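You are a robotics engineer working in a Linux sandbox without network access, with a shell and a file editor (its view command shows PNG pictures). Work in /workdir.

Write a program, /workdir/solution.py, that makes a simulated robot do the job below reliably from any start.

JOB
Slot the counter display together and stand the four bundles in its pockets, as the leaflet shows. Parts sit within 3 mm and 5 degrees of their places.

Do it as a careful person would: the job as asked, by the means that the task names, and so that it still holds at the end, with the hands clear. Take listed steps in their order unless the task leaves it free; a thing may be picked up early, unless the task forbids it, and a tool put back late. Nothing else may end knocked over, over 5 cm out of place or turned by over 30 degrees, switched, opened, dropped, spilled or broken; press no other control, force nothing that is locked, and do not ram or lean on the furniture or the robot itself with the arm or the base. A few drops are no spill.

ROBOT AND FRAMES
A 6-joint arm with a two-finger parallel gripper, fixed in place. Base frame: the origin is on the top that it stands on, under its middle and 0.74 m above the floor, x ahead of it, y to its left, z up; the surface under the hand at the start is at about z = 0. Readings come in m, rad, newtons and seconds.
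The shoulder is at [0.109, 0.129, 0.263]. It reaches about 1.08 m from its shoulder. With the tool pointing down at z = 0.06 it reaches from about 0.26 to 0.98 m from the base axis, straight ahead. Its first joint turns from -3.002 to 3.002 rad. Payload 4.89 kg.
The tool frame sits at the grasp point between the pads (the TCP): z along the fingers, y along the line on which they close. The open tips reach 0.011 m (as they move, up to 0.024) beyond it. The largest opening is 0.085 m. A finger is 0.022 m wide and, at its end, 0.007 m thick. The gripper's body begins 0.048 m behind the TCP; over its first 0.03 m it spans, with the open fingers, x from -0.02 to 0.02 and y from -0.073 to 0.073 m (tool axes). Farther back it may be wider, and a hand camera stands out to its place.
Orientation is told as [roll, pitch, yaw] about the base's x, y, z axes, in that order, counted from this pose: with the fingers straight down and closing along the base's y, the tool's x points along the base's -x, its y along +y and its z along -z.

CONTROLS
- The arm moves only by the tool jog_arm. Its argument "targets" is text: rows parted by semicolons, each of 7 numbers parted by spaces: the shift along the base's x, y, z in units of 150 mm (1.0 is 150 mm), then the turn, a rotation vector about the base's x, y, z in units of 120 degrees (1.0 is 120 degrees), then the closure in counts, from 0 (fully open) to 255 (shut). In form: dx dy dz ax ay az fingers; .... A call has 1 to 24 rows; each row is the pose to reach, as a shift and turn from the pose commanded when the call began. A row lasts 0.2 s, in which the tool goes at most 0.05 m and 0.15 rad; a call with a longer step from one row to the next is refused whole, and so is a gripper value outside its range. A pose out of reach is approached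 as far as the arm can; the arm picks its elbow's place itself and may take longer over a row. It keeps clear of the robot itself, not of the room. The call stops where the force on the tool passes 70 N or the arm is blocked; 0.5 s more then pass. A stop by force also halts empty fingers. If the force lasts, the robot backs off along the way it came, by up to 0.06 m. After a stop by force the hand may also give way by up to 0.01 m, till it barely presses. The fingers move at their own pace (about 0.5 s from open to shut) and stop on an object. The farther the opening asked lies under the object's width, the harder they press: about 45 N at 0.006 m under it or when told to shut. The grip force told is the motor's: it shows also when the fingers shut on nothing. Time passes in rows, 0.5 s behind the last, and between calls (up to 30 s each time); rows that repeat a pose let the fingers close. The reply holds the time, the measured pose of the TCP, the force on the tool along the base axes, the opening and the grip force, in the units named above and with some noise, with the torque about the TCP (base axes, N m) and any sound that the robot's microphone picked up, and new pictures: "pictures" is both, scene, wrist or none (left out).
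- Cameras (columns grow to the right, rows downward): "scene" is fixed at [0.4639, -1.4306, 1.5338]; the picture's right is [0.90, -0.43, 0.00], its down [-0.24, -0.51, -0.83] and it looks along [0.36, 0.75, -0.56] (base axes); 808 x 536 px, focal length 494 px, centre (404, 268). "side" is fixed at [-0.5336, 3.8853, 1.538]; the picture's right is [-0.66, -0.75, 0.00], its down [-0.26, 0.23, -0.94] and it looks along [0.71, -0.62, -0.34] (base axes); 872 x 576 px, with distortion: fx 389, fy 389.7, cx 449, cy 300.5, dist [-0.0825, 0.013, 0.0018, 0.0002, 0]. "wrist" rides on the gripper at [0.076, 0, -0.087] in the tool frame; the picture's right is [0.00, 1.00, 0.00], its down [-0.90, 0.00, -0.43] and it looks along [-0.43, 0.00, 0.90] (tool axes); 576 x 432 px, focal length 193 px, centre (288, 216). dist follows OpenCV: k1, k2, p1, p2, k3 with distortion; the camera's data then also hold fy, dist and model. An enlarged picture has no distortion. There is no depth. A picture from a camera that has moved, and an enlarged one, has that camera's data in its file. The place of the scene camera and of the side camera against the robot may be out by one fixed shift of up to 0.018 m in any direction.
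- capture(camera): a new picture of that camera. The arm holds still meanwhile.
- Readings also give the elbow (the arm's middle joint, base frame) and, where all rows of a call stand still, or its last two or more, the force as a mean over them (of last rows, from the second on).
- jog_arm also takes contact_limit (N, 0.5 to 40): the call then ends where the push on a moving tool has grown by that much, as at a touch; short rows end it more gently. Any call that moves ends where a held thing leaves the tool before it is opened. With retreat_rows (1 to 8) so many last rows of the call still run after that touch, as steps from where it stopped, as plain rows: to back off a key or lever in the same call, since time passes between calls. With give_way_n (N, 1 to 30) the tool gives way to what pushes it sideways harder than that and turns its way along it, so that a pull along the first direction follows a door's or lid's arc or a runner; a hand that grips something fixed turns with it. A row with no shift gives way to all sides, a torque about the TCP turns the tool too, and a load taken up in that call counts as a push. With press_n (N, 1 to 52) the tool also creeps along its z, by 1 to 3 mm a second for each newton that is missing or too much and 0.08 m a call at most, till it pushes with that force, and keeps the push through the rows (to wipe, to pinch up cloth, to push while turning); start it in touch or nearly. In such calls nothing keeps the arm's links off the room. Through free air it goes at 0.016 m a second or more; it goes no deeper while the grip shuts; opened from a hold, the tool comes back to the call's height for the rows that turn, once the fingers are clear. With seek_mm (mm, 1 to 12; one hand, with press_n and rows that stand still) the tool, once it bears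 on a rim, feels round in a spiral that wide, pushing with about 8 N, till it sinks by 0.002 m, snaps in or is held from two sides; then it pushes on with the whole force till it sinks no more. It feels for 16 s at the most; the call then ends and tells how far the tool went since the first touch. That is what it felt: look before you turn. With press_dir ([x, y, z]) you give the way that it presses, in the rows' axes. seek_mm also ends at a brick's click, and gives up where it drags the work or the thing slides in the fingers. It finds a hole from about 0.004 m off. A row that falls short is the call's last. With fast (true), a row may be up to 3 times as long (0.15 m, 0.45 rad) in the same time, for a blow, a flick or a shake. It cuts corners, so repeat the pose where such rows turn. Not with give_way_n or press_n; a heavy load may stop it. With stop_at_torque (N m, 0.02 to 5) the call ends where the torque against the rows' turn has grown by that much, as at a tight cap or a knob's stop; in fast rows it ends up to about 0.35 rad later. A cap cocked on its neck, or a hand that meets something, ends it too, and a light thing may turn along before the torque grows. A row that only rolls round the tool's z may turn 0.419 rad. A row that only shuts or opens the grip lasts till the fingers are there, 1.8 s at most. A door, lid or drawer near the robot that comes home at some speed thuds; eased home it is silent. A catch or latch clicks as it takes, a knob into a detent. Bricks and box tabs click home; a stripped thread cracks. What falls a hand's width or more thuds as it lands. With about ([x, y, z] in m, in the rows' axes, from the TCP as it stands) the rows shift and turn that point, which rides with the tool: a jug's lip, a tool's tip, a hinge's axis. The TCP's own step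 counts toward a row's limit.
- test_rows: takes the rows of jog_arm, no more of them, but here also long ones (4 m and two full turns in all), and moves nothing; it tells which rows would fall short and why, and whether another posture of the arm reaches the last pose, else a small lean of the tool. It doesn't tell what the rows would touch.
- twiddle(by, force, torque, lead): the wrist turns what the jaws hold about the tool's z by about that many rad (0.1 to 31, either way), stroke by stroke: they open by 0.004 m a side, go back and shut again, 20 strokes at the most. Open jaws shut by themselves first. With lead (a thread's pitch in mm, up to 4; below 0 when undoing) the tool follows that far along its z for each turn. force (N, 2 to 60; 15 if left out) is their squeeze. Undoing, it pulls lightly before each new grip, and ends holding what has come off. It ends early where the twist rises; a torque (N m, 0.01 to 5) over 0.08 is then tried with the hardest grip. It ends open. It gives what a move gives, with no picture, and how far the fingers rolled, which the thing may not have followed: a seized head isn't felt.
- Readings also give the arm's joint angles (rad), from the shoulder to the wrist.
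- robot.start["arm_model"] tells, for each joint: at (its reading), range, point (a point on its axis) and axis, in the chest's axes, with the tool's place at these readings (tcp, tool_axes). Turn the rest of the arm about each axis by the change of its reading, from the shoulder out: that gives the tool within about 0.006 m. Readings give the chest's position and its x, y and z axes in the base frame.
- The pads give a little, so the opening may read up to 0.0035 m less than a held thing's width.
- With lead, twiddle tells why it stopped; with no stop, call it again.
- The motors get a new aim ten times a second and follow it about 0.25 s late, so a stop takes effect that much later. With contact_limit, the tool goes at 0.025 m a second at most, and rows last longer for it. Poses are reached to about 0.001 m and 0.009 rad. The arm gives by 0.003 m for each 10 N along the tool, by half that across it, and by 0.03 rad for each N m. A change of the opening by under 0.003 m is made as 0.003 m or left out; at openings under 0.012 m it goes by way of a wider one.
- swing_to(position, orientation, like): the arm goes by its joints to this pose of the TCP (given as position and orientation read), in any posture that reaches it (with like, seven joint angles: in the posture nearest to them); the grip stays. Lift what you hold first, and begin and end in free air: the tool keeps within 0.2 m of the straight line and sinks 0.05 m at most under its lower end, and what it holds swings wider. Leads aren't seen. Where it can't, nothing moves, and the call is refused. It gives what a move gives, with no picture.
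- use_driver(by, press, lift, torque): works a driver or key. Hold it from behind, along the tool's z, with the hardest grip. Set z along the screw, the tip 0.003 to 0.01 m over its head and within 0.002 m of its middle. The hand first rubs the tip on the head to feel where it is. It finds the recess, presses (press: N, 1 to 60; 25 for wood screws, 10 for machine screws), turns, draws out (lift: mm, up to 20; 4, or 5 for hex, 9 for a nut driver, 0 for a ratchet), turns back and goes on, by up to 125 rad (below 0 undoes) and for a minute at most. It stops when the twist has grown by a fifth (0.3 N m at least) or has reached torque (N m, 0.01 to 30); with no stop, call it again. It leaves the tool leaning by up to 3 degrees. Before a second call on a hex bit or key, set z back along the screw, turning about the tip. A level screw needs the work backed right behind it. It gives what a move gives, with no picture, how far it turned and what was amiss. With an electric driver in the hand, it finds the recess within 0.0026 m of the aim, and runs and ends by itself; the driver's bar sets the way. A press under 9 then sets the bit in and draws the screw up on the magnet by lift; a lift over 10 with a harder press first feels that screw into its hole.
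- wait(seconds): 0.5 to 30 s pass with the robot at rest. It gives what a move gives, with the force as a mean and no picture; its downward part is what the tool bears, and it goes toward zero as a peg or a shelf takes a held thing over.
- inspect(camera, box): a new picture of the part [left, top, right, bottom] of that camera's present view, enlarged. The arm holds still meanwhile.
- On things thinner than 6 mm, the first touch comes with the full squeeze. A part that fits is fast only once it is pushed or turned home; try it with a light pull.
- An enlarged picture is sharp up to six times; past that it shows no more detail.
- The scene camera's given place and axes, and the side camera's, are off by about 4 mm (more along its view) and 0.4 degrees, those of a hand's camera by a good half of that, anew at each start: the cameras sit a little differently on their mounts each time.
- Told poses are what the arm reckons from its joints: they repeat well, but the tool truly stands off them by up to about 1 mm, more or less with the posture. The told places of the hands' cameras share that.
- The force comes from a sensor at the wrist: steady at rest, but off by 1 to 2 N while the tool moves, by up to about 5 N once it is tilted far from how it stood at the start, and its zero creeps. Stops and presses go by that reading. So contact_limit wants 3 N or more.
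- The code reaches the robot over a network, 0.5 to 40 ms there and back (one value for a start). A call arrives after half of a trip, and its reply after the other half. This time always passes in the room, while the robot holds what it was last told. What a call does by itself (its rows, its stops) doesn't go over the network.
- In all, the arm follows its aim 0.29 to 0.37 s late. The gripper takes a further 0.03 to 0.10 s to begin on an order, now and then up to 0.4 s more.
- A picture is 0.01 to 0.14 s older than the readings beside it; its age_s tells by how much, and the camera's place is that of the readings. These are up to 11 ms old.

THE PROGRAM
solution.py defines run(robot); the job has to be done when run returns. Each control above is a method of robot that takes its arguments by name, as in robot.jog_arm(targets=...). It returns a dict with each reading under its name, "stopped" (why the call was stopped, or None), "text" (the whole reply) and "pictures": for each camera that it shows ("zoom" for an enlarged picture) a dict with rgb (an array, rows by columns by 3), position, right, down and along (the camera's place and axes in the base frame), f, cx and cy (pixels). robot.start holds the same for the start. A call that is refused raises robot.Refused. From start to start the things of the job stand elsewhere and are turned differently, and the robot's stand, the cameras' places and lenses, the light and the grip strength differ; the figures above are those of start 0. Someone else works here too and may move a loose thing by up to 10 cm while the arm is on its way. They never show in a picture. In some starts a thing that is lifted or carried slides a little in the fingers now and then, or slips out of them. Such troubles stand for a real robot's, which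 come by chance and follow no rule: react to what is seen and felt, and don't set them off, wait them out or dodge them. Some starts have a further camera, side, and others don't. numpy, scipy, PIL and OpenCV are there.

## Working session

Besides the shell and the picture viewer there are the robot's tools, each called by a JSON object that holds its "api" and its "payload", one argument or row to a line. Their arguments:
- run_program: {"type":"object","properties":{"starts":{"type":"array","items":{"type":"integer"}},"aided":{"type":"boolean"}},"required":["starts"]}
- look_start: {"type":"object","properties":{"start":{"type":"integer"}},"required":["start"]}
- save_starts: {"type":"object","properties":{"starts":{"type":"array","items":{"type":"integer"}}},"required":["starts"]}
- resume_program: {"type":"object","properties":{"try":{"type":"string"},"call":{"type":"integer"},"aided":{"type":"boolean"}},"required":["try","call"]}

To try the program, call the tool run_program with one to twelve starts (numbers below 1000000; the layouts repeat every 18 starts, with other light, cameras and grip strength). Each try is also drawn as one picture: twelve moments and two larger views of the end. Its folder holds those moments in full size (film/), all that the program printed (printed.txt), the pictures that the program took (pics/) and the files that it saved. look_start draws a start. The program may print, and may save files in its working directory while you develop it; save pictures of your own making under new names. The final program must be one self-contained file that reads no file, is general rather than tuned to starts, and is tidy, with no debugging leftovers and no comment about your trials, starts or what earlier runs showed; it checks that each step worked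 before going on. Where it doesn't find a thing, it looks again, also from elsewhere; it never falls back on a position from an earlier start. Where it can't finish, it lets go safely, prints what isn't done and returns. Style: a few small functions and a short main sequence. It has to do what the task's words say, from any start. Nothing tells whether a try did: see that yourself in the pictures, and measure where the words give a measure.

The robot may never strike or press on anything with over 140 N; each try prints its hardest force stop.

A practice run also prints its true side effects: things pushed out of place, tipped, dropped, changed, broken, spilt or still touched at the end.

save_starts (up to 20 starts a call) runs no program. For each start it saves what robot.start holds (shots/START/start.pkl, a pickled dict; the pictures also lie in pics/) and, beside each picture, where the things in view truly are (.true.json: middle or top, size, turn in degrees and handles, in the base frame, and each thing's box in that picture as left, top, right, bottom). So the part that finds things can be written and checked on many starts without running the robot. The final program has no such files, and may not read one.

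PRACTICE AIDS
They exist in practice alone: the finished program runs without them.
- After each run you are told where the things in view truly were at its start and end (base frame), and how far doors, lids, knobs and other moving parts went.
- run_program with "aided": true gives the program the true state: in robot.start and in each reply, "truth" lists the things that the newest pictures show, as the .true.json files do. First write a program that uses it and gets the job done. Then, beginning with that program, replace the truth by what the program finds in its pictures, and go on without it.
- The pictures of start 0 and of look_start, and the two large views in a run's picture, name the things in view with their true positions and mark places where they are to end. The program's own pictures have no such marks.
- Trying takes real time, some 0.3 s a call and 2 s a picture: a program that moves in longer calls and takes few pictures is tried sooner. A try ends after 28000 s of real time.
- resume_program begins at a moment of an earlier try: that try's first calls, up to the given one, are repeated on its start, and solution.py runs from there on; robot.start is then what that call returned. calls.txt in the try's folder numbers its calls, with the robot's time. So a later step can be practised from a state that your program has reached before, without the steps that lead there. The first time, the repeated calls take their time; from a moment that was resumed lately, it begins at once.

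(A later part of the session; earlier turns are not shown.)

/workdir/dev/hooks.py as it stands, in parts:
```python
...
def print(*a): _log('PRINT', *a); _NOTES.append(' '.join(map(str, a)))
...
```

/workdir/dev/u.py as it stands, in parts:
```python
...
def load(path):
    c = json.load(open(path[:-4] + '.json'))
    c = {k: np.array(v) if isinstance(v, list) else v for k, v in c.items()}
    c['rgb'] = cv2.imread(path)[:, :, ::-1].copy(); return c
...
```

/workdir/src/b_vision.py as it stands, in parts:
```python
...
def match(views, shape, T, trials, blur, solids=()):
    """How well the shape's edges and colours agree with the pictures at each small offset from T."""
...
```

```bash
cd /workdir && cat src/d_scene.py
```

```text
# ---------------------------------------------------------------- what stands where

TELLTALES = {"leaflet": ["paper"], "plinth": ["blue"], "wall stand": ["brown", "red", "teal", "orange"],
             "fin stand": ["brown", "card"], **{name: [colour] for name, (_, colour) in BUNDLES.items()}}


class Scene:
    """The things on the table: each has a pose on the table or on whatever carries it."""

    def __init__(self, arm):
        self.arm = arm
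        self.places = {name: ("fin stand", pose(0, y, FLOOR)) for name, y in zip(FINS, spread(0.045, 3))}
        self.places |= {name: ("wall stand", pose(0, y, FLOOR)) for name, y in zip(WALLS, spread(0.075, 4))}
        self.overview = []
        self.just_found = None

    def pose(self, name):
        if name in ("table", "hand"):
            return self.arm.tool if name == "hand" else np.eye(4)
        carrier, T = self.places[name]
        return self.pose(carrier) @ T

    def carrier(self, name):
        return self.places[name][0] if name in self.places else None

    def set(self, name, T, carrier="table"):
        self.places[name] = carrier, inv(self.pose(carrier)) @ T

    def lose(self, name):
        """Keep only where a part was last seen."""
        self.places[name] = "nowhere", self.pose(name)

    def shape(self, name, without=None):
        """A thing with all that it carries, in its own frame."""
        return sum((self.shape(part, without).at(T) for part, (carrier, T) in self.places.items()
                    if carrier == name and part != without), SHAPES.get(name, Shape()))

    def solids(self, without=None):
        """All that stands on the table or hangs in the fingers."""
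        return self.shape("table", without).solids + self.shape("hand", without).at(self.arm.tool).solids

    def look(self, name, strips=1):
        return self.arm.look(self.shape(name).at(self.pose(name)).edges, strips)

    def clearance(self, path, opening, without=None, load=None):
        """The least gap that the arm, the hand and its load keep from the things along a path."""
        things = self.shape("table", without)
        pieces = hand_corners(opening) + [lattice([0.03, 0.1], [-0.03, 0.03], [-0.075, -0.13])]
        hand = sum(map(solid, pieces), load or Shape())
        corners = np.vstack(pieces + [hand.edges[::3]])
        gaps, tree = [1.0], KDTree(things.edges)
        for T in path:
            near = apply(inv(T), things.edges[norm(things.edges - T[:3, 3], axis=1) < 0.22])
            gaps += [distance(near, hand.solids).min(initial=1), distance(apply(T, corners), things.solids).min(),
                     min(tree.query(self.arm.posture(T)[2])[0] - LINK_RADII), apply(T, corners)[:, 2].min() + 0.01]
        return min(gaps)


def travel(scene, goal):
    """Take the tool to a pose, passing above everything on the way."""
    arm, start = scene.arm, scene.arm.tool
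    lowest = 0.19 if norm(goal[:2, 3] - start[:2, 3]) > 0.03 else 0.0
    for height in np.arange(max(start[2, 3], goal[2, 3], lowest), 0.65, 0.02):
        up, over = (raised(T, height - T[2, 3]) for T in (start, goal))
        across = [arm.drawn_in(T) for T in arm.line(up, over)]
        if scene.clearance([up] + across, arm.readings["opening"], load=scene.shape("hand")) > 0.018:
            break
    ends = [[arm.drawn_in(T) for T in arm.line(A, B, 0.025)] for A, B in ((start, up), (over, goal))]
    if not arm.jog(ends[0] + across + ends[1]):
        raise Trouble("the arm was stopped on its way")
    arm.rest()


def bearing_of(scene, T):
    x, y = T[:2, 3] - scene.arm.root[:2]
    return np.arctan2(y, x)


def survey(scene, bearing, stations):
    """Add wide pictures to the overview, from high stations given by their turn from a bearing and their radius."""
    arm = scene.arm
    height, width = arm.lens["rgb"].shape[:2]
    for turn, radius in stations:
        travel(scene, pose(*arm.root[:2], rz=np.clip(bearing + turn, -2, 2)) @ pose(radius, 0, 0.5, ry=-0.12) @ DOWN)
        view = arm.view([0.2 * width, 0, 0.8 * width, 0.6 * height])
        view.hand += scene.shape("hand").at(arm.tool).solids
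        scene.overview.append(view)
    arm.wood = wood_shade([view.rgb for view in scene.overview])


def identify(scene, name):
    """Find a thing that stands on the table in the overview; tells whether it shows there."""
    views, shape, others = scene.overview, scene.shape(name), scene.shape("table", name).solids
    for view in views:
        view.wood, view.cache = scene.arm.wood, {}
    score, T = detect(views, shape, TELLTALES[name], others)
    T, _, share = fit(views, shape, T, ON_TABLE, others, 0.004)
    if score > 0.52 and share > 0.6:
        scene.set(name, T)
        return True
    return False


def find(scene, names, bearing):
    """Find these things, looking from ever more stations round a bearing until all are found."""
    rounds = [[(0.3, 0.58), (0.0, 0.66), (-0.3, 0.58)], [(-0.6, 0.42), (0.0, 0.36), (0.6, 0.42)],
              [(0.8, 0.62), (0.4, 0.7), (-0.4, 0.7), (-0.8, 0.62)], [(turn, 0.52) for turn in (-1.7, -1.2, 1.2, 1.7)]]
    for stations in rounds:
        survey(scene, bearing, stations)
        names = [name for name in names if not identify(scene, name)]
        if not names:
            return
    raise Trouble("not found: " + ", ".join(names))


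def confirm(scene, name, views):
    """Measure a thing on the table from near and tell whether it stands where it was; if not, find it again."""
    shape, others, before = scene.shape(name), scene.solids(name), scene.pose(name)
    score, T = search(views, shape, before, (0.009, 0.009, 0, 0, 0, 0.12), 0.0015, others)
    T, _, share = fit(views, SHAPES[name] + Shape(shape.solids) if name == "plinth" else shape, T, ON_TABLE, others)
    shift = norm(apply(T, shape.edges) - apply(before, shape.edges), axis=1).mean()
    just_found, scene.just_found = scene.just_found == name, None
    if score > 0.55 and share > 0.75 and shift < 0.003 or just_found and score > 0.45 and share > 0.5 and shift < 0.006:
        scene.set(name, T)
        return True
    scene.overview, scene.just_found = [], name
    find(scene, [name], bearing_of(scene, before))
    return False


def correct_mount(scene, views, correction):
    scene.arm.mount = scene.arm.mount @ correction
    for view in views + scene.overview:
        view.camera = view.camera @ correction


def calibrate(scene):
    """Work out how the camera sits on the hand from views of the plinth from all sides."""
    arm, shape = scene.arm, SHAPES["plinth"]
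    for _ in range(3):
        T, others, views = scene.pose("plinth"), scene.solids("plinth"), []
        stations = filter(arm.reaches, [T @ pose(rz=k * np.pi / 2 + 0.2) @ pose(0.01, 0, 0.17) @ DOWN for k in range(4)])
        stations = sorted(stations, key=lambda station: arm.posture(station)[1])
        for station in stations + [raised(stations[-1], 0.15)]:
            travel(scene, station)
            views += scene.look("plinth")
        places = [search([view], shape, T, (0.024, 0.024, 0.009, 0, 0, 0), 0.004, others)[1][:3, 3] for view in views]
        terms = np.vstack([np.c_[np.eye(3, 2), -view.camera[:3, :3]] for view in views])
        (x, y, *shift), misfit = np.linalg.lstsq(terms, np.ravel(places), rcond=None)[:2]
        if misfit.sum() < 0.01 ** 2:
            T[:2, 3] = x, y
            correct_mount(scene, views, pose(*shift))
            T, correction, share = fit(views, shape, T, ON_TABLE, others, 0.002, (0.003,) * 3 + (0.005,) * 3)
            if share > 0.85:
                correct_mount(scene, views, correction)
                return scene.set("plinth", T)
        scene.overview = []
        find(scene, ["plinth"], bearing_of(scene, T))
    raise Trouble("the hand camera could not be calibrated")


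def explore(scene):
    """Find the leaflet and the plinth, calibrate the camera on the plinth, then find the other things."""
    bearing = bearing_of(scene, scene.arm.tool)
    survey(scene, bearing, [(-0.3, 0.4), (0.3, 0.4)])
    find(scene, ["leaflet", "plinth"], bearing)
    calibrate(scene)
    bearing = bearing_of(scene, scene.pose("plinth"))
    survey(scene, bearing, [(-0.5, 0.62)])
    find(scene, list(TELLTALES), bearing)


def read_leaflet(scene):
    """Each part's pose on the plinth, in the leaflet's order; its plan gives the bundles' pockets."""
    goals = {name: pose(x, 0, FLOOR, rz=np.pi / 2) for name, x in zip(FINS, FIN_SLOTS)}
    goals |= {name: pose(0, y, DECK) for name, y in reversed(list(zip(WALLS, WALL_SLOTS[:3])))}
    plan = scene.pose("leaflet") @ PLAN
    for names, y in ((list(BUNDLES)[:2], 0.006), (list(BUNDLES)[2:], -0.028)):
        def shown(name, x):
            patch = apply(plan, PLAN_SCALE * lattice(x + spread(0.016, 5), y + 0.003 + spread(0.006, 3), [0]))
            return sum(view.read(BUNDLES[name][1], view.pixels(patch)[None])[0] @ view.sees(patch)
                       for view in scene.overview)
        x = max((0.0305, -0.0305), key=lambda x: shown(names[0], x) + shown(names[1], -x))
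        goals |= {names[0]: pose(x, y, DECK), names[1]: pose(-x, y, DECK)}
    return goals | {"header card": pose(0, WALL_SLOTS[3], 0.08)}
```

```bash
cd /workdir && cat src/e_plan.py src/f_job.py; cat dev/hooks.py
```

```text
# ---------------------------------------------------------------- choosing a grip

@dataclass
class Grip:
    tool: np.ndarray    # the tool's pose in the part's frame
    width: float
    cost: float = 0.0

    @property
    def approach(self):
        return self.width + (0.018 if self.width > 0.01 else 0.012)

    @property
    def release(self):
        return self.width + (0.004 if self.width > 0.01 else 0.009)


def grips(name):
    """The ways to take a standing part."""
    for yaw in (0, np.pi):
        if name in FINS:
            yield Grip(pose(0.006, 0, 0.08, rz=yaw) @ DOWN, 2 * HALF, yaw / 6)
        elif name in WALLS:
            height = WALLS[name][0]
            yield Grip(pose(rz=yaw) @ pose(-0.021, 0, height + (0.004 if height < 0.08 else -0.004)) @ DOWN, 2 * HALF)
        else:
            height = BUNDLES[name][0]
            depth = 0.015 if height < 0.1 else 0.024
            for (turn, width), lean in itertools.product(((0, 0.026), (np.pi / 2, 0.05)), spread(0.75, 7)):
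                yield Grip(pose(0, 0, height - depth + 0.005, rz=yaw + turn) @ DOWN @ pose(ry=lean)
                           @ pose(z=0.005 - finger_reach(width)), width, 3 * abs(lean) + turn / 3)


def effort(scene, name, T, opening, room):
    """How awkward it is to come down to this tool pose and to rise from it; infinite if it can't be done."""
    arm = scene.arm
    if not (arm.reaches(T) and arm.reaches(raised(T, 0.1))):
        return np.inf
    gap = scene.clearance([raised(T, height) for height in (0, 0.03, 0.07)], opening, name)
    cramped = max(0.32 - norm(T[:2, 3] - arm.root[:2]), 0)
    return np.inf if gap < room else 150 * max(0.012 - gap, 0) + 0.1 * abs(arm.posture(T)[1]) + 30 * cramped


def standoff(scene, name, grip, T):
    """How far above its place a bundle has to be let go, as the fingers have no room beside its neighbour."""
    heights = np.arange(0, 0.0125, 0.002) if name in BUNDLES else [0.0]
    return next((height for height in heights
                 if scene.clearance([raised(T @ grip.tool, height)], grip.release, name) > 0.0005), heights[-1])


def twins(name, T):
    """The poses in which a part looks the same."""
    return [T] if name in FINS else [T, T @ pose(rz=np.pi)]


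def free_spots(scene, name):
    """Poses on bare table, near the part and well within reach, where it can be set down."""
    here, things = scene.pose(name)[:3, 3], scene.shape("table", name)
    spots = lattice(here[0] + spread(0.36, 25), here[1] + spread(0.36, 25), [0.01])
    radius = norm(spots[:, :2] - scene.arm.root[:2], axis=1)
    costs = (norm(spots - here, axis=1) + 8 * np.maximum(0.09 - distance(spots, things.solids), 0)
             + 8 * np.maximum(abs(radius - 0.58) - 0.24, 0))
    for x, y, _ in spots[np.argsort(costs)]:
        if bare_table(scene.overview, np.r_[circle(x, y, 0.02), circle(x, y, 0.05)], things.solids) > 0.9:
            return [pose(x, y, rz=yaw) for yaw in np.radians(np.arange(0, 360, 45))]
    return []


def best_grip(scene, name, choices, poses):
    """The easiest of these grips that serves both where the part is and at one of these poses, with that pose."""
    best = np.inf, None, None
    for grip in sorted(choices, key=lambda grip: grip.cost):
        cost = grip.cost
        if cost < best[0]:
            cost += effort(scene, name, scene.pose(name) @ grip.tool, grip.approach, 0.003)
        for T in poses:
            if cost < best[0] and scene.arm.reaches(T @ grip.tool):
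                height = standoff(scene, name, grip, T)
                total = cost + 100 * height + effort(scene, name, raised(T @ grip.tool, height), grip.release, 0.0)
                best = min(best, (total, grip, T), key=lambda option: option[0])
    return best[1:]


def plan(scene, name, choices, goal):
    """The grip for the part's next move and where it goes: onto the plinth, else to a handier spot on the table."""
    grip, T = best_grip(scene, name, choices, twins(name, scene.pose("plinth") @ goal))
    if grip:
        return grip, ("plinth", inv(scene.pose("plinth")) @ T)
    grip, T = best_grip(scene, name, choices, free_spots(scene, name) if name in BUNDLES else [])
    if grip:
        return grip, ("table", T)
    raise Trouble(f"there is no way to grip the {name}")


# ---------------------------------------------------------------- moving a part

def locate(scene, name):
    """Measure the part under the hand."""
    carrier = scene.carrier(name)
    base = name if carrier == "table" else carrier
    views = scene.look(base)
    if not confirm(scene, base, views):
        raise Trouble(f"the {base} had to be looked for again")
    if base != name:
        score, T = search(views, SHAPES[name], scene.pose(name), (0.012, 0, 0, 0.05, 0, 0), 0.0015, scene.solids(name))
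        T, _, share = fit(views, SHAPES[name], T, (0.002, 0.0003, 0, 0.02, 0, 0.003), scene.solids(name), 0.001)
        if share < 0.6:
            scene.lose(name)
            raise Trouble(f"the {name} is not in its stand")
        scene.set(name, T, base)


def take(scene, name, grip):
    """Grip the part and lift it off its seat."""
    arm = scene.arm
    arm.fingers(grip.approach)
    for height in (0.09, 0.045):
        travel(scene, raised(scene.pose(name) @ grip.tool, height))
        locate(scene, name)
    if arm.move(scene.pose(name) @ grip.tool, 0.005, contact_limit=6):
        arm.fingers(max(grip.width - 0.007, 0))
    if not arm.grips(grip.width):
        grip.cost += 2
        raise Trouble(f"the fingers did not get hold of the {name}")
    arm.hold, scene.places[name] = grip.width, ("hand", inv(grip.tool))
    arm.rise(0.025, 0.008)


def measure_held(scene, name):
    """See how the part sits in the fingers."""
    tool, shape = scene.arm.tool, SHAPES[name].at(scene.places[name][1])
    views, others = scene.look(name, 1 if name in BUNDLES else 2), scene.solids(name)
    near = search(views, shape, tool, (0.004, 0.0006, 0.006, 0, 0.06, 0), 0.001, others)
    far = search(views, shape, tool, (0.012, 0, 0.012, 0, 0.25, 0), 0.002, others, 4)
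    score, T = far if far[0] > near[0] + 0.03 else near
    T, _, share = fit(views, shape, T, (0.004, 0.0005, 0.004, 0.0003, 0.03, 0.003), others, 0.001)
    if share > 0.5:
        scene.set(name, T @ scene.places[name][1], "hand")


def bring(scene, name, T, step=0.015, **options):
    """Move the held part straight to a pose."""
    return scene.arm.move(T @ inv(scene.places[name][1]), step, **options)


def line_up(scene, name, carrier, goal):
    """Bring the held part exactly to a pose over the carrier; tells whether that stood still meanwhile."""
    def miss():
        x, y, z, _, pitch, yaw = abs(offset(scene.pose(carrier) @ goal, scene.pose(name)))
        return max(y + 0.03 * yaw, x / 2, z / 15, pitch / 30) / (0.0003 if name in FINS else 0.0005)

    for _ in range(4):
        if carrier != "table" and not confirm(scene, carrier, scene.look(carrier)):
            return False
        measure_held(scene, name)
        done = miss() < 2.5
        for _ in range(4):
            if miss() > 1:
                bring(scene, name, scene.pose(carrier) @ goal)
                scene.arm.rest()
        if done:
            break
    return True


def lower(scene, name, height):
    """Lower the held part's foot to a height, rocking it where it catches; tells whether it got there."""
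    for along, across in ((0, 0), (0, 0), (1, 1), (-2, -2), (0, 2), (2, -2), (-1, 1)):
        if along or across:
            bring(scene, name, scene.pose(name) @ pose(0.001 * along, 0.0006 * across))
        scene.arm.rise(height - scene.pose(name)[2, 3], 0.003, contact_limit=5 if name in BUNDLES else 8)
        if scene.pose(name)[2, 3] < height + 0.002:
            return True
    return False


def entry_height(name, carrier, goal):
    """How far above its place a part is safely clear of its slot or pocket."""
    if carrier != "plinth" or name in FINS:
        return 0.028
    return FLOOR + fin_top(goal[1, 3]) - goal[2, 3] + (0.015 if name in WALLS else 0.022)


def put(scene, name, grip, carrier, goal):
    """Carry the held part to a pose on the carrier, push it home by feel and let go."""
    arm = scene.arm
    for _ in range(5):
        travel(scene, raised(scene.pose(carrier) @ goal, 0.165 - goal[2, 3]) @ inv(scene.places[name][1]))
        if (line_up(scene, name, carrier, raised(goal, entry_height(name, carrier, goal)))
                and lower(scene, name, goal[2, 3] + (0.015 if carrier == "plinth" and name not in FINS else 0.011))):
            break
    else:
        raise Trouble(f"the {name} does not go in")
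    height = standoff(scene, name, grip, scene.pose(carrier) @ goal) or -0.012
    arm.rise(goal[2, 3] + height - scene.pose(name)[2, 3], 0.002, contact_limit=4 if name in BUNDLES else 20)
    scene.places[name] = carrier, goal
    arm.fingers(grip.release)
    arm.rise(0.06, 0.012)


# ---------------------------------------------------------------- checking and mending

def display_views(scene):
    """Two pictures of the display from above, a little apart."""
    arm = scene.arm
    for _ in range(3):
        T = scene.pose("plinth")
        yaw = np.arctan2(-arm.tool[0, 1], arm.tool[1, 1])
        stations = [[pose(*T[:2, 3], 0.28, rz=yaw + turn) @ pose(0.07, side, 0) @ DOWN for side in (-0.045, 0.045)]
                    for turn in (0, 0.5, -0.5, 1.5, -1.5, np.pi)]
        views = []
        for station in next((pair for pair in stations if all(map(arm.reaches, pair))
                             and scene.clearance(pair, arm.opening) > 0.02), stations[0]):
            travel(scene, station)
            views += scene.look("plinth")
        if confirm(scene, "plinth", views):
            return views
    raise Trouble("the plinth could not be measured")


def sits(scene, name, views):
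    """Whether the pictures show a part in its place on the plinth."""
    shape, others, goal = SHAPES[name], scene.solids(name), scene.pose(name)
    middle = pose(z=shape.edges[:, 2].max() / 2)
    score, T = search(views, shape, raised(goal, 0.003), (0.003, 0.003, 0.009, 0, 0, 0), 0.001, others)
    T, _, share = fit(views, shape, T, (0.002, 0.002, 0.002, 0.01, 0.02, 0.02), others, 0.001)
    error = offset(goal @ middle, T @ middle)
    print("SITS", name, error * _K, score, share)
    return share > 0.6 and error[2] < 0.0018 and norm(error[:3]) < 0.004 and norm(error[3:]) < np.radians(4)


def press_home(scene, name):
    """Press on a panel's top edge with the shut fingers."""
    arm = scene.arm
    arm.fingers(0.0)
    for x in (0.006,) if name in FINS else (-0.03, 0.03):
        top = scene.pose(name) @ pose(x, 0, (fin_top(x) if name in FINS else WALLS[name][0]) + finger_reach(0))
        poses = [top @ pose(rz=turn) @ DOWN for turn in (-np.pi / 2, np.pi / 2)]
        T = min(poses, key=lambda T: abs(arm.posture(T)[1]))
        if scene.clearance([T], 0.0, name) > 0:
            travel(scene, raised(T, 0.04))
            arm.move(raised(T, -0.012), 0.004, contact_limit=15 if name in FINS else 35)
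            arm.rise(0.05)


def recover(scene, name, grip, origin):
    """After a step went wrong: free the hand, and find out where the part is now."""
    arm = scene.arm
    if arm.hold:
        put(scene, name, grip, *origin)
    elif arm.opening < grip.release:
        arm.fingers(grip.release)
    if scene.carrier(name) == "hand":
        scene.lose(name)
    arm.rise(max(0.19 - arm.tool[2, 3], 0.02), 0.012)


def seek(scene, name):
    """Find a part that was lost."""
    T = scene.places[name][1]
    for turn in (0, 1.5):
        travel(scene, pose(*T[:2, 3], 0.28, rz=bearing_of(scene, T) + turn) @ pose(0.04) @ DOWN)
        scene.arm.view([100, 0, 476, 280])
    scene.overview = []
    if name in BUNDLES:
        find(scene, [name], bearing_of(scene, T))
    else:
        raise Trouble(f"the {name} is lost")


def install(scene, name, goal):
    """Bring a part to its place on the plinth and check it there."""
    choices = list(grips(name))
    for _ in range(10):
        if scene.carrier(name) == "nowhere":
            seek(scene, name)
        if scene.carrier(name) == "plinth":
            if sits(scene, name, display_views(scene)) or name in BUNDLES:
                return
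            press_home(scene, name)
            sits(scene, name, display_views(scene))
            return
        grip, place = plan(scene, name, choices, goal)
        origin = scene.places[name]
        try:
            take(scene, name, grip)
            put(scene, name, grip, *place)
        except Trouble as trouble:
            print(f"Trying again: {trouble}.")
            recover(scene, name, grip, origin)
    raise Trouble(f"the {name} is not in its place")


def run(robot):
    scene = Scene(Arm(robot))
    try:
        explore(scene)
        goals = read_leaflet(scene)
        for name, goal in goals.items():
            install(scene, name, goal)
        views = display_views(scene)
        for name in goals:
            sits(scene, name, views)
    except Trouble as trouble:
        print("Not finished:", trouble)


# ======================= development hooks (not part of the solution)
import sys as _sys, pickle as _pickle, time as _time, traceback as _tb, builtins as _bi
cv2.setNumThreads(1); np.set_printoptions(suppress=True, precision=2, linewidth=170)
_K = np.r_[1000, 1000, 1000, 57.3, 57.3, 57.3]
_LOG = open('log.txt', 'w'); _N = [0]; _REC = []; _NOTES = []; _TR = []
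def _log(*a): _bi.print('[%d]' % _N[0], *a, file=_LOG, flush=True)
def print(*a): _log('PRINT', *a); _NOTES.append(' '.join(map(str, a)))
def _fmt(T): return np.r_[T[:3, 3] * 1000, Rotation.from_matrix(T[:3, :3]).as_euler('xyz', degrees=True)]
class _Robot:
    def __init__(s, r): s._r = r; s.start = r.start; s.Refused = r.Refused; s.truth = {}
    def __getattr__(s, k):
        def call(**kw):
            r = getattr(s._r, k)(**kw); _N[0] += 1
            if k != 'inspect' and k != 'capture':
                extra = [l for l in r['text'].split('\n') if not l.startswith(('time', 'position', 'orientation', 'wrist_force', 'ft_torque', 'opening', 'finger_force', 'joint', 'elbow', 'chest', 'mean force'))]
                _log('   .', k, kw.get('targets', '').count(';') + 1, {a: b for a, b in kw.items() if a not in ('targets', 'seconds')} or '', 't', r.get('time'), r.get('position'), r.get('orientation'), 'F', r.get('wrist_force'), r.get('ft_torque'), 'o', r.get('opening'), r.get('finger_force'), ('EVENT %s' % extra) if extra else '')
            if 'truth' in r:
                now = {(t['name'], tuple(t['centre']), t['yaw'], t['tilt']) for t in r['truth']}
                for t in now - set(s.truth): _log('   TRUTH', *t); s.truth[t] = 1
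                if 'position' in r: _TR.append((_N[0], r['time'], r['position'], r['orientation'], r['opening'], sorted(now)))
            return r
        return call
_view0 = Arm.view
def _view(s, box):
    v = _view0(s, box); v.n = _N[0]; v.tool = s.tool; return v
Arm.view = _view
def _pack(views): return [dict(n=v.n, camera=v.camera, wood=v.wood, hand=v.hand, tool=v.tool) for v in views]
_fit0 = fit
def fit(views, shape, T, slack, solids=(), *a, **k):
    out = _fit0(views, shape, T, slack, solids, *a, **k); f = _sys._getframe(1)
    _REC.append(dict(who=f.f_code.co_name, name=f.f_locals.get('name'), views=_pack(views), shape=vars(shape), T=T, slack=slack, solids=solids, a=a, k=k, out=out))
    _log(' fit#%d' % (len(_REC) - 1), f.f_code.co_name, f.f_locals.get('name'), 'score %.2f' % f.f_locals.get('score', 0), 'share %.2f' % out[2], 'pose', _fmt(out[0]), 'd', offset(T, out[0]) * _K, *(['mount', offset(np.eye(4), out[1]) * _K] if abs(out[1] - np.eye(4)).max() > 0 else []))
    return out
def _wrap(name, after=None):
    if name not in globals(): return
    g = globals()[name]
    def w(*a, **k):
        _log('>', name, *[x for x in a if isinstance(x, (str, float)) or (isinstance(x, list) and x and isinstance(x[0], str))])
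        try: out = g(*a, **k)
        except Trouble as e:
            if not getattr(e, 'seen', 0): _log('TROUBLE', name, e); _NOTES.append('T[%d] %s' % (_N[0], e)); e.seen = 1
            raise
        if after: after(out, *a)
        return out
    globals()[name] = w
for _n in ('find', 'calibrate', 'take', 'put', 'install', 'lower', 'press_home', 'recover', 'seek'): _wrap(_n)
_G = [None]
_wrap('find', lambda o, sc, names, *a: len(names) == 1 and _NOTES.append('F[%d] %s' % (_N[0], names[0])))
_wrap('press_home', lambda o, sc, n: _NOTES.append('press[%d] %s' % (_N[0], n)))
_wrap('lower', lambda o, sc, n, *a: o or _NOTES.append('blocked[%d] %s' % (_N[0], n)))
_wrap('measure_held', lambda o, sc, n, *a: _log('  HELD', n, offset(np.eye(4), sc.places[n][1] @ _G[0].tool) * _K))
_wrap('plan', lambda o, *a: (_G.__setitem__(0, o[0]), _log('  GRIP', _fmt(o[0].tool), o[0].width, o[1][0])))
_wrap('read_leaflet', lambda o, *a: _NOTES.append('plan ' + ''.join('LR'[int(o[n][0, 3] > 0)] for n in BUNDLES)))
_run0 = run
def run(robot):
    t0 = _time.time()
    try: _run0(_Robot(robot))
    except Exception: _log(_tb.format_exc()); _NOTES.append('CRASH ' + _tb.format_exc()[-400:])
    _pickle.dump(_TR, open('tr.pkl', 'wb')); _pickle.dump(_REC, open('rec.pkl', 'wb'))
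    _bi.print('%.0fs cpu %.0f;' % (_time.time() - t0, _time.process_time()), '; '.join(n for n in _NOTES if not n.startswith(('SITS', 'Trying')))[-900:])
```

```bash
cd /workdir && ls runs | tail -20; cat dev/t6.py; cat dev/st.py; cat dev/lg.sh; cat dev/rec.py; cat dev/off.py
```

```text
010_start2
011_start2
012_start2
012_start3
013_start18
013_start19
013_start22
013_start23
013_start24
013_start25
013_start26
013_start27
013_start28
013_start29
014_start17
014_start18
014_start19
014_start23
014_start24
014_start25
# tool positions in plinth frame during puts, and refit of the plinth with the bare model
import sys; A=sys.argv[1:]; sys.argv=['x']
exec(open('dev/rec.py').read())
R=Run(A[0]); a,b=int(A[1]),int(A[2])
P=[r for r in R.rec if r['who']=='calibrate'][-1]['out'][0]
bare=block(0.09, 0.073, DECK).at(pose(y=-0.003)) + lines([(-0.09, -0.07, DECK), (0.09, -0.07, DECK)])
for l in open(R.d+'/log.txt'):
    n=int(l[1:l.index(']')]) if l[0]=='[' else -1
    if not a<=n<=b: continue
    m=re.search(r'\. jog_arm (\d+) (\{.*\})? t \S+ (\[.*?\]) (\[.*?\]) F (\[.*?\])',l)
    if m:
        T=inv(P)@pose(*eval(m[3]),*Rotation.from_euler('xyz',eval(m[4])).as_rotvec())
        print(n,'jog',m[1],(m[2] or '')[17:-1],(T[:3,3]*1000).round(1),Rotation.from_matrix(T[:3,:3]).as_euler('xyz',degrees=True).round(1),'F',(P[:3,:3].T@eval(m[5])).round(1),'STOP' if 'EVENT' in l else '')
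    m=re.search(r'fit#(\d+) confirm plinth',l)
    if m:
        r,V,sh=R.get(int(m[1])); T,_,share=fit(V,bare+Shape(sh.solids),P,ON_TABLE,r['solids'])
        print(n,'  plinth used',(offset(P,r['out'][0])*K)[[0,1,5]].round(1),'bare',(offset(P,T)*K)[[0,1,5]].round(1),round(share,2))
    if 'HELD' in l or 'SITS' in l: print(re.sub(' +',' ',l)[:75].strip())
# summary of SITS, confirm scores, slides
import sys,re,numpy as np,collections
np.set_printoptions(suppress=True,precision=1,linewidth=170)
S=collections.defaultdict(list)
for run in sys.argv[1:]:
    L=open(f'runs/{run}/log.txt').read().split('\n'); rows=[]
    for l in L:
        m=re.search(r'SITS (.*) \[(.*)\] (\S+) (\S+)',l)
        if m: rows.append((m[1],np.r_[np.array(m[2].split(),float),100*float(m[3]),100*float(m[4])]))
    for i,(n,v) in enumerate(rows): S[(i>=len(rows)-11 and len(rows)>=22,n.split()[-1])].append(v)
for k in sorted(S):
    v=np.array(S[k]); print('final' if k[0] else 'step ',k[1].ljust(9),len(v),'min',v.min(0),'max',v.max(0)[:6],'|d| %.1f'%np.linalg.norm(v[:,:3],axis=1).max())
#!/bin/sh
# lg.sh run from to : compact log
awk -v a=$2 -v b=$3 '{n=substr($1,2)+0} n>=a && n<=b' /workdir/runs/$1/log.txt | sed -e 's/EVENT \["stopped in row \([0-9]*\): the force on the tool changed.*/STOP \1/' -e 's/  */ /g' -e 's/, / /g' -e "s/{'contact_limit': \([0-9]*\)}/cl\1/" -e 's/ t [0-9.]* / /' | grep -v "> measure_held" | cut -c1-${4:-190}
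exec(open('dev/off.py').read())
import re
K=np.r_[1000,1000,1000,57.3,57.3,57.3]
class Run:
    def __init__(s,name):
        s.d='runs/'+name; s.rec=pickle.load(open(s.d+'/rec.pkl','rb'))
        calls=[int(l.split()[0]) for l in open(s.d+'/calls.txt') if l[0].isdigit() and l.split()[-1]=='inspect']
        pics=sorted(glob.glob(s.d+'/pics/*zoom.png'),key=lambda p:int(p.split('/')[-1].split('_')[0]))
        if len(calls)!=len(pics): print('pics',len(pics),'calls',len(calls))
        s.pic=dict(zip(calls,pics))
    def views(s,r):
        out=[]
        for v in r['views']:
            V=View(u.load(s.pic[v['n']]),np.eye(4),v['wood'],v['hand']); V.camera=v['camera']; V.tool=v['tool']; out.append(V)
        return out
    def get(s,k):
        r=s.rec[k]; return r,s.views(r),Shape(**r['shape'])
def draw(V,shape,T,solids=(),up=1,col=(255,0,0),im=None):
    if im is None: im=cv2.resize(V.rgb,None,fx=up,fy=up,interpolation=cv2.INTER_CUBIC)
    P=shape.at(T); seen=V.sees(P.edges,P.solids+list(solids))
    for p in (V.pixels(P.edges[seen])+.5)*up-.5: cv2.circle(im,tuple((p*16).round().astype(int)),20,col,-1,cv2.LINE_AA,4)
    return im
if __name__=='__main__' and len(sys.argv)>2 and sys.argv[0].endswith('rec.py'):
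    R=Run(sys.argv[1]); ims=[]
    for k in map(int,sys.argv[2:]):
        r,V,sh=R.get(k); ims+=[draw(v,sh,r['out'][0],r['solids']) for v in V]
    u.grid(ims,min(len(ims),2 if len(ims)<5 else 3),'v/a.png',None if len(ims)<5 else (480,360))
import os; os.environ["OPENBLAS_NUM_THREADS"] = os.environ["OMP_NUM_THREADS"] = "1"
import sys,time,pickle,json,glob; sys.path.insert(0,'dev')
import u
exec(''.join(open(f).read() for f in sorted(glob.glob('src/[a-z]_*.py'))))
np.set_printoptions(suppress=True, precision=3, linewidth=170)
class _R: pass
def truth_of(s):
    out={}
    for f in glob.glob(f'shots/{s}/pics/*.true.json'):
        d=json.load(open(f))
        for t in (d if isinstance(d,list) else d.get('things',d)): out[(t['name'],tuple(t['centre']))]=t
    return list(out.values())
def scene_of(s):
    r=_R(); r.start=pickle.load(open(f'shots/{s}/start.pkl','rb'))
    sc=Scene(Arm(r)); T=truth_of(s)
    P=lambda t: pose(*t['centre'][:2],rz=np.radians(t['yaw']))
    get=lambda n:[t for t in T if n in t['name']]
    if get('plinth'): sc.set('plinth',P(get('plinth')[0])@pose(y=.003))
    if get('leaflet'): sc.set('leaflet',P(get('leaflet')[0]))
    f=get('side fin')
    st=[t for t in get('panel stand') if t['size'][0]<.14]
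    if st: sc.set('fin stand',P(st[0]))
    elif len(f)==3: sc.set('fin stand',pose(*np.mean([t['centre'][:2] for t in f],0),rz=np.radians(f[0]['yaw'])))
    for n,y in zip(WALLS,spread(.075,4)):
        if get(n): sc.set('wall stand',P(get(n)[0])@pose(y=-y))
    for t,n in zip(get('bookmark'),list(BUNDLES)[:2]): sc.set(n,P(t))
    for t,n in zip(get('gift tag'),list(BUNDLES)[2:]): sc.set(n,P(t))
    return sc
def goals_of():
    goals = {name: pose(x, 0, FLOOR, rz=np.pi / 2) for name, x in zip(FINS, FIN_SLOTS)}
    goals |= {name: pose(0, y, DECK) for name, y in reversed(list(zip(WALLS, WALL_SLOTS[:3])))}
    for n,x,y in zip(BUNDLES,(.0305,-.0305)*2,(.006,.006,-.028,-.028)): goals[n]=pose(x,y,DECK)
    return goals | {"header card": pose(0, WALL_SLOTS[3], 0.08)}
```

```bash
cd /workdir && cat > dev/lean.py <<'EOF'
# history of the true x offsets (plinth frame) of the parts on the plinth
import sys,pickle,numpy as np
for run in sys.argv[1:]:
    TR=pickle.load(open(f'runs/{run}/tr.pkl','rb')); print(run,len(TR))
    import re
    P=None; state={}; last=None
    for l in open(f'runs/{run}/log.txt'):
        m=re.match(r'\[(\d+)\]\s+TRUTH (.*) \((.*)\) (\S+) (\S+)',l)
        if '> install' in l or 'press_home' in l: print('  ',l.strip())
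        if not m: continue
        n=int(m[1]); c=np.array(eval(m[3])); 
        if 'plinth' in m[2]:
            yaw=np.radians(float(m[4])); R=np.array([[np.cos(yaw),-np.sin(yaw)],[np.sin(yaw),np.cos(yaw)]]); P=c[:2]+R@[0,.003]; print('   ',n,'plinth',c,m[4]); continue
        if P is None: continue
        q=R.T@(c[:2]-P)*1000
        if abs(q).max()<80 and c[2]<.14: print('     ',n,m[2],q.round(1),c[2],m[4],m[5])
EOF
python3 dev/lean.py 014_start23 | head -120
```

```text
014_start23 347
    1 plinth [ 0.49  -0.544  0.014] -94.0
   [43] > install first fin
      61 side fin [-61.4   0.7] 0.097 -4.0 0
      66 side fin [-61.4   0.7] 0.096 -4.0 0
      68 side fin [-60.3  -0.2] 0.097 -4.0 0
      70 side fin [-61.3  -0.3] 0.096 -4.0 1
      72 side fin [-61.3  -0.3] 0.096 -4.0 0
      74 side fin [-60.4   0.8] 0.081 -4.0 0
      75 side fin [-60.3  -0.2] 0.069 -4.0 0
   [83] > install second fin
      101 side fin [-0.2 -0. ] 0.096 -4.0 0
      105 side fin [-0.2 -0. ] 0.096 -4.0 1
      107 side fin [-0.2 -0. ] 0.097 -4.0 0
      116 side fin [-0.2 -0. ] 0.097 -4.0 1
      120 side fin [-0.2 -0. ] 0.079 -4.0 0
      121 side fin [0.8 0.1] 0.069 -4.0 0
   [129] > install third fin
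      147 side fin [60.9  0.3] 0.097 -4.0 0
      149 side fin [60.9  0.3] 0.096 -4.0 0
      156 side fin [61.9  0.3] 0.097 -4.0 0
      157 side fin [61.9  0.3] 0.096 -4.0 0
      160 side fin [60.9  0.3] 0.081 -4.0 0
      161 side fin [-60.4   0.8] 0.069 -4.0 0
      161 side fin [61.9  0.3] 0.069 -4.0 0
   [169] > install high wall
      200 side fin [61.9  0.3] 0.069 -4.0 1
      200 side fin [0.8 0.1] 0.069 -4.0 1
      200 high wall [ 1.2 23.1] 0.096 -94.0 0
      200 side fin [-59.3  -0.1] 0.069 -4.0 1
      201 high wall [ 1.2 23.1] 0.085 -94.0 1
      202 side fin [1.8 0.1] 0.069 -4.0 1
      202 side fin [62.9  0.4] 0.069 -4.0 1
      202 side fin [-59.4   0.9] 0.069 -4.0 1
      202 high wall [ 1.2 23.1] 0.071 -94.0 1
   [225] > install middle wall
      246 side fin [-59.4   0.9] 0.069 -4.0 2
      246 high wall [ 1.2 23.1] 0.071 -94.0 0
      246 middle wall [ 1.5 -9.9] 0.075 -94.0 0
      247 middle wall [ 1.5 -9.9] 0.062 -94.0 0
      248 middle wall [  1.6 -10.9] 0.062 -94.0 0
   [255] > install low wall
      271 low wall [  0.9 -45. ] 0.112 -94.0 0
      289 low wall [  1.9 -44. ] 0.11 -94.0 0
      290 low wall [  1.9 -45. ] 0.11 -94.0 0
      294 low wall [  0.9 -45. ] 0.11 -94.0 1
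      295 low wall [  0.9 -45. ] 0.109 -94.0 1
      296 low wall [  0.9 -45. ] 0.063 -94.0 1
      297 low wall [  0.9 -45. ] 0.053 -94.0 0
   [305] > install purple bookmarks
      332 bookmark bundle [30.4  7.1] 0.11 86.0 0
      333 bookmark bundle [30.4  7.1] 0.101 86.0 0
      334 bookmark bundle [30.4  7.1] 0.086 86.0 0
   [342] > install green bookmarks
      363 bookmark bundle [-29.7   6. ] 0.11 85.0 0
      364 bookmark bundle [-29.7   6. ] 0.101 85.0 0
      365 bookmark bundle [-28.8   7. ] 0.086 85.0 0
      366 bookmark bundle [-28.7   6. ] 0.086 85.0 0
   [373] > install pink tags
      394 gift tag bundle [ 30.9 -28.9] 0.084 86.0 0
      395 gift tag bundle [ 30.9 -28.9] 0.068 86.0 0
   [403] > install yellow tags
      438 gift tag bundle [-30.3 -28.2] 0.083 -94.0 0
      439 gift tag bundle [-30.3 -28.2] 0.08 -94.0 0
      440 gift tag bundle [-30.3 -28.2] 0.068 -94.0 0
   [447] > install header card
      468 high wall [ 1.2 23.1] 0.072 -94.0 0
      468 middle wall [  0.6 -11. ] 0.062 -94.0 0
      469 high wall [ 1.2 23.1] 0.072 -94.0 1
      469 header card [ 2.4 49.3] 0.135 -94.0 0
      469 middle wall [  0.6 -11. ] 0.062 -94.0 1
```

```bash
cd /workdir && for r in 014_start18 014_start23 014_start24 014_start25; do echo == $r; grep -n "SITS\|> install" runs/$r/log.txt | sed -e 's/  */ /g' | grep SITS | cut -d' ' -f1,4-14 | cut -c1-70 | tail -19 | grep -v "bookm\|tags"; done; python3 dev/t6.py 014_start23 190 225;  python3 dev/t6.py 014_start23 460 480
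```

```text
== 014_start18
318:[203] high wall [ 0.56 0.05 0.54 0.52 0.02 -0.1 ] 0.80422241304086
394:[256] middle wall [ 0.5 -0.04 -1.25 0.56 -0.1 -0.26] 0.78296182395
449:[288] low wall [ 1.01 0.07 0.88 0.47 -0. -0.2 ] 0.8251729456538682
723:[461] header card [-1.34 0.2 -0.18 -0.13 -0.03 -0.08] 0.8569822022
730:[467] first fin [ 0.24 1.35 0.61 -0.3 0.19 0.33] 0.651691898217359
732:[467] second fin [ 0.28 1.24 1.07 -0.63 -0.09 0.03] 0.692267199732
734:[467] third fin [ 0.08 1.84 0.16 -0.15 0.27 0.69] 0.66831449222127
736:[467] high wall [ 0.64 -0.32 0.64 0.57 0.03 -0.08] 0.6727941950987
738:[467] middle wall [ 0.59 -0.13 0.71 0.7 -0.15 -0.18] 0.63273711131
740:[467] low wall [ 0.71 -0.05 0.44 0.4 -0.12 -0.21] 0.72500484099706
750:[467] header card [-1.54 0.17 0.2 -0.11 -0.09 -0.09] 0.86459049836
== 014_start23
342:[225] high wall [-1.83 0.11 0.76 -0.33 0.11 -0.08] 0.8223552484379
393:[255] middle wall [ 0.72 0.22 0.14 -0.22 0.05 -0.03] 0.82161428658
471:[305] low wall [ 0.68 -0.01 0.25 -0.39 -0.02 -0.16] 0.846781372326
755:[477] header card [1.42 0.33 0.74 0.16 0.09 0.04] 0.84698839031417
762:[483] first fin [-0.11 -1.78 1.31 0.07 0.23 -0.48] 0.6146163792652
764:[483] second fin [ 0.1 -1. 1.18 0.72 -0.19 -0.13] 0.61433027543010
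766:[483] third fin [-0.06 -0.6 2.5 0.28 -0.13 -0.27] 0.63036060212787
768:[483] high wall [ 0.6 0.15 1.17 -0.31 -0.25 -0.08] 0.6487998711247
770:[483] middle wall [ 0.57 -0.08 0.73 -0.37 -0.06 -0.04] 0.635546411
772:[483] low wall [ 0.46 -0.03 0.01 -0.06 -0.13 -0.23] 0.615189763770
782:[483] header card [ 1.35 0.31 0.72 0.18 0.01 -0.03] 0.850191713535
== 014_start24
292:[187] high wall [ 0.44 -0.03 0.66 0.1 0.1 0.37] 0.7968662963668477
340:[217] middle wall [ 0.68 -0.05 0.49 0.09 0.06 -0.09] 0.87232855321
392:[247] low wall [ 0.69 -0.13 -0.07 0.15 0.02 -0.02] 0.8362690925377
663:[409] header card [ 0.5 0.29 0.92 0.21 0.1 -0.11] 0.85100999581522
670:[415] first fin [ 0.01 -0.76 0.67 0.46 -0.1 -0.07] 0.7222761822832
672:[415] second fin [-0.01 -0.66 1.34 0.03 -0.16 -0.29] 0.64267356962
674:[415] third fin [-0.03 -0.19 1.86 -0.1 -0.15 -0.15] 0.680031023671
676:[415] high wall [ 0.72 0.19 1.23 0.06 0.21 -0.12] 0.68890860252348
678:[415] middle wall [ 0.49 0.02 1.01 -0.04 -0.02 0.24] 0.68182463759
680:[415] low wall [ 0.44 0.09 1.15 -0.12 -0.2 0.04] 0.743501667514413
690:[415] header card [ 0.53 0.25 0.82 0.18 0.05 -0.15] 0.844304008835
== 014_start25
307:[192] high wall [ 0.44 0.07 0. -0.3 -0.1 -0. ] 0.7909176822442371
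368:[230] middle wall [ 0.64 0.17 0.4 0.04 -0.04 0.11] 0.7951346829997
418:[260] low wall [ 0.73 -0.11 1.54 -0.23 0.06 0.19] 0.81069895755730
713:[434] header card [ 1.66 0.32 0.25 0.16 -0.02 -0.09] 0.78421543399
720:[440] first fin [-0.1 -1.98 1.03 -0. -0.17 -0.71] 0.69384427002594
722:[440] second fin [ 0.24 -1.07 1.65 0.31 -0.54 -0.08] 0.73916425735
724:[440] third fin [ 0.02 -0.84 1.78 0.17 -0.14 -0.25] 0.682052321886
726:[440] high wall [ 0.84 -0.07 0.7 -0.5 -0.04 0.14] 0.58729414286404
728:[440] middle wall [ 0.78 0.31 0.77 -0.01 0.03 0.04] 0.697924825535
730:[440] low wall [ 0.65 0. 0.36 -0.48 0.05 0.08] 0.7043222542335398 
740:[440] header card [ 1.5 0.33 0.4 0.23 -0. -0.06] 0.778880149203928
[191] HELD high wall [-1.04 -0.33 -1.14 -0.02 2.45 0.1 ]
192 jog 1  [-21.7  22.5 205.6] [-0.2 -2.2  0.1] F [ 0.2 -0.3 -1.4] 
194 jog 1  [-21.2  23.9 205.3] [ 0.  -2.6  0.1] F [ 0.2 -0.4 -1.8] 
196 jog 1  [-21.7  22.6 205.3] [ 0.  -2.6  0.1] F [ 0.3 -0.4 -1.7] 
198 jog 1  [-21.7  23.7 205.7] [-0.2 -2.1  0.1] F [ 0.2 -0.4 -1.2] 
200 jog 24  8 [-21.3  23.6 137.1] [-0.2 -2.5  0.1] F [2.3 0.1 1.3] 
201 jog 4  8 [-21.   23.6 125.5] [-0.2 -2.2  0.1] F [1.2 0.2 1.6] 
202 jog 15  20 [-21.2  23.5 112. ] [-0.3 -2.5  0.1] F [ 1.5 -0.8  0.8] STOP
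203 jog 3  [-21.5  23.5 111.6] [-0.4 -2.5  0.1] F [-0.1 -0.6 -0.7] 
204 jog 6  [-21.8  23.5 171.7] [-0.3 -2.5  0.1] F [-0.3 -0.  -1.1] 
205 jog 10  [ 70.6 -44.8 279.9] [0.1 0.3 0.1] F [ 0.3 -0.1 -0.7] 
208 jog 5  [ 70.2  45.2 279.8] [-0.   0.3  0.1] F [ 0.3 -0.1 -0.5] 
210   plinth used [3.1 0.4 0. ] bare [0.1 0.4 0. ] 0.99
211 jog 19  [-220.1   29.5  500.4] [ 0.  -6.9 60. ] F [ 0.2  0.2 -1.4] 
214 jog 8  [-26.3 -25.1 499.9] [-0.1 -7.1 42.9] F [ 0.   0.7 -0.8] 
217 jog 8  [  12.9 -221.6  500. ] [-0.1 -7.  25.7] F [-0.   0.6 -0.7] 
220 jog 17  [ 83.1  -9.3 279.9] [ 0.   0.1 25.6] F [ 0.1  0.5 -0.5] 
223 jog 5  [ 44.4  71.6 279.8] [-0.1  0.1 25.6] F [ 0.2 -0.8 -0.7] 
225   plinth used [ 2.7  0.4 -0. ] bare [-0.1  0.4 -0. ] 0.99
[225] PRINT SITS high wall [-1.83 0.11 0.76 -0.33 0.11 -0.08] 0.82235524843
460   plinth used [ 0.3  0.2 -0. ] bare [ 0.3  0.2 -0. ] 0.84
[462] HELD header card [ 0.48 -0.2 -1.6 -0. -0.34 0.12]
463 jog 2  [-20.1  49.3 241.7] [-0.1  0.2  0.2] F [-0.5 -0.7 -1.1] 
465   plinth used [ 0.3  0.4 -0. ] bare [ 0.3  0.4 -0. ] 0.89
[467] HELD header card [ 0.65 -0.09 -2.65 -0.02 -0.36 0.17]
468 jog 15  8 [-19.8  49.3 198.5] [-0.1  0.1  0.2] F [ 0.3 -0.9 -0.6] 
469 jog 14  20 [-19.5  49.8 186.1] [-0.1  0.2  0.2] F [-0.3 -0.8  0.7] STOP
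470 jog 3  [-19.9  49.4 185.7] [-0.1  0.2  0.2] F [-0.2 -0.9 -0.6] 
471 jog 6  [-20.   49.4 246.1] [-0.1  0.2  0.2] F [-0.2 -1.3 -0.8] 
472 jog 7  [ 70.2 -44.2 279.4] [-0.1  0.2  0.2] F [-0.4 -0.3 -1.4] 
475 jog 5  [ 69.8  45.5 280.1] [ 0.1 -0.2  0.2] F [ 0.1 -1.  -1. ] 
477   plinth used [0.  0.4 0.1] bare [0.  0.4 0.1] 0.98
[477] PRINT SITS header card [1.42 0.33 0.74 0.16 0.09 0.04] 0.846988390314
478 jog 5  [ 70.5 -43.5 280. ] [0.1 0.2 0.2] F [ 0.  -0.3 -1. ] 
```

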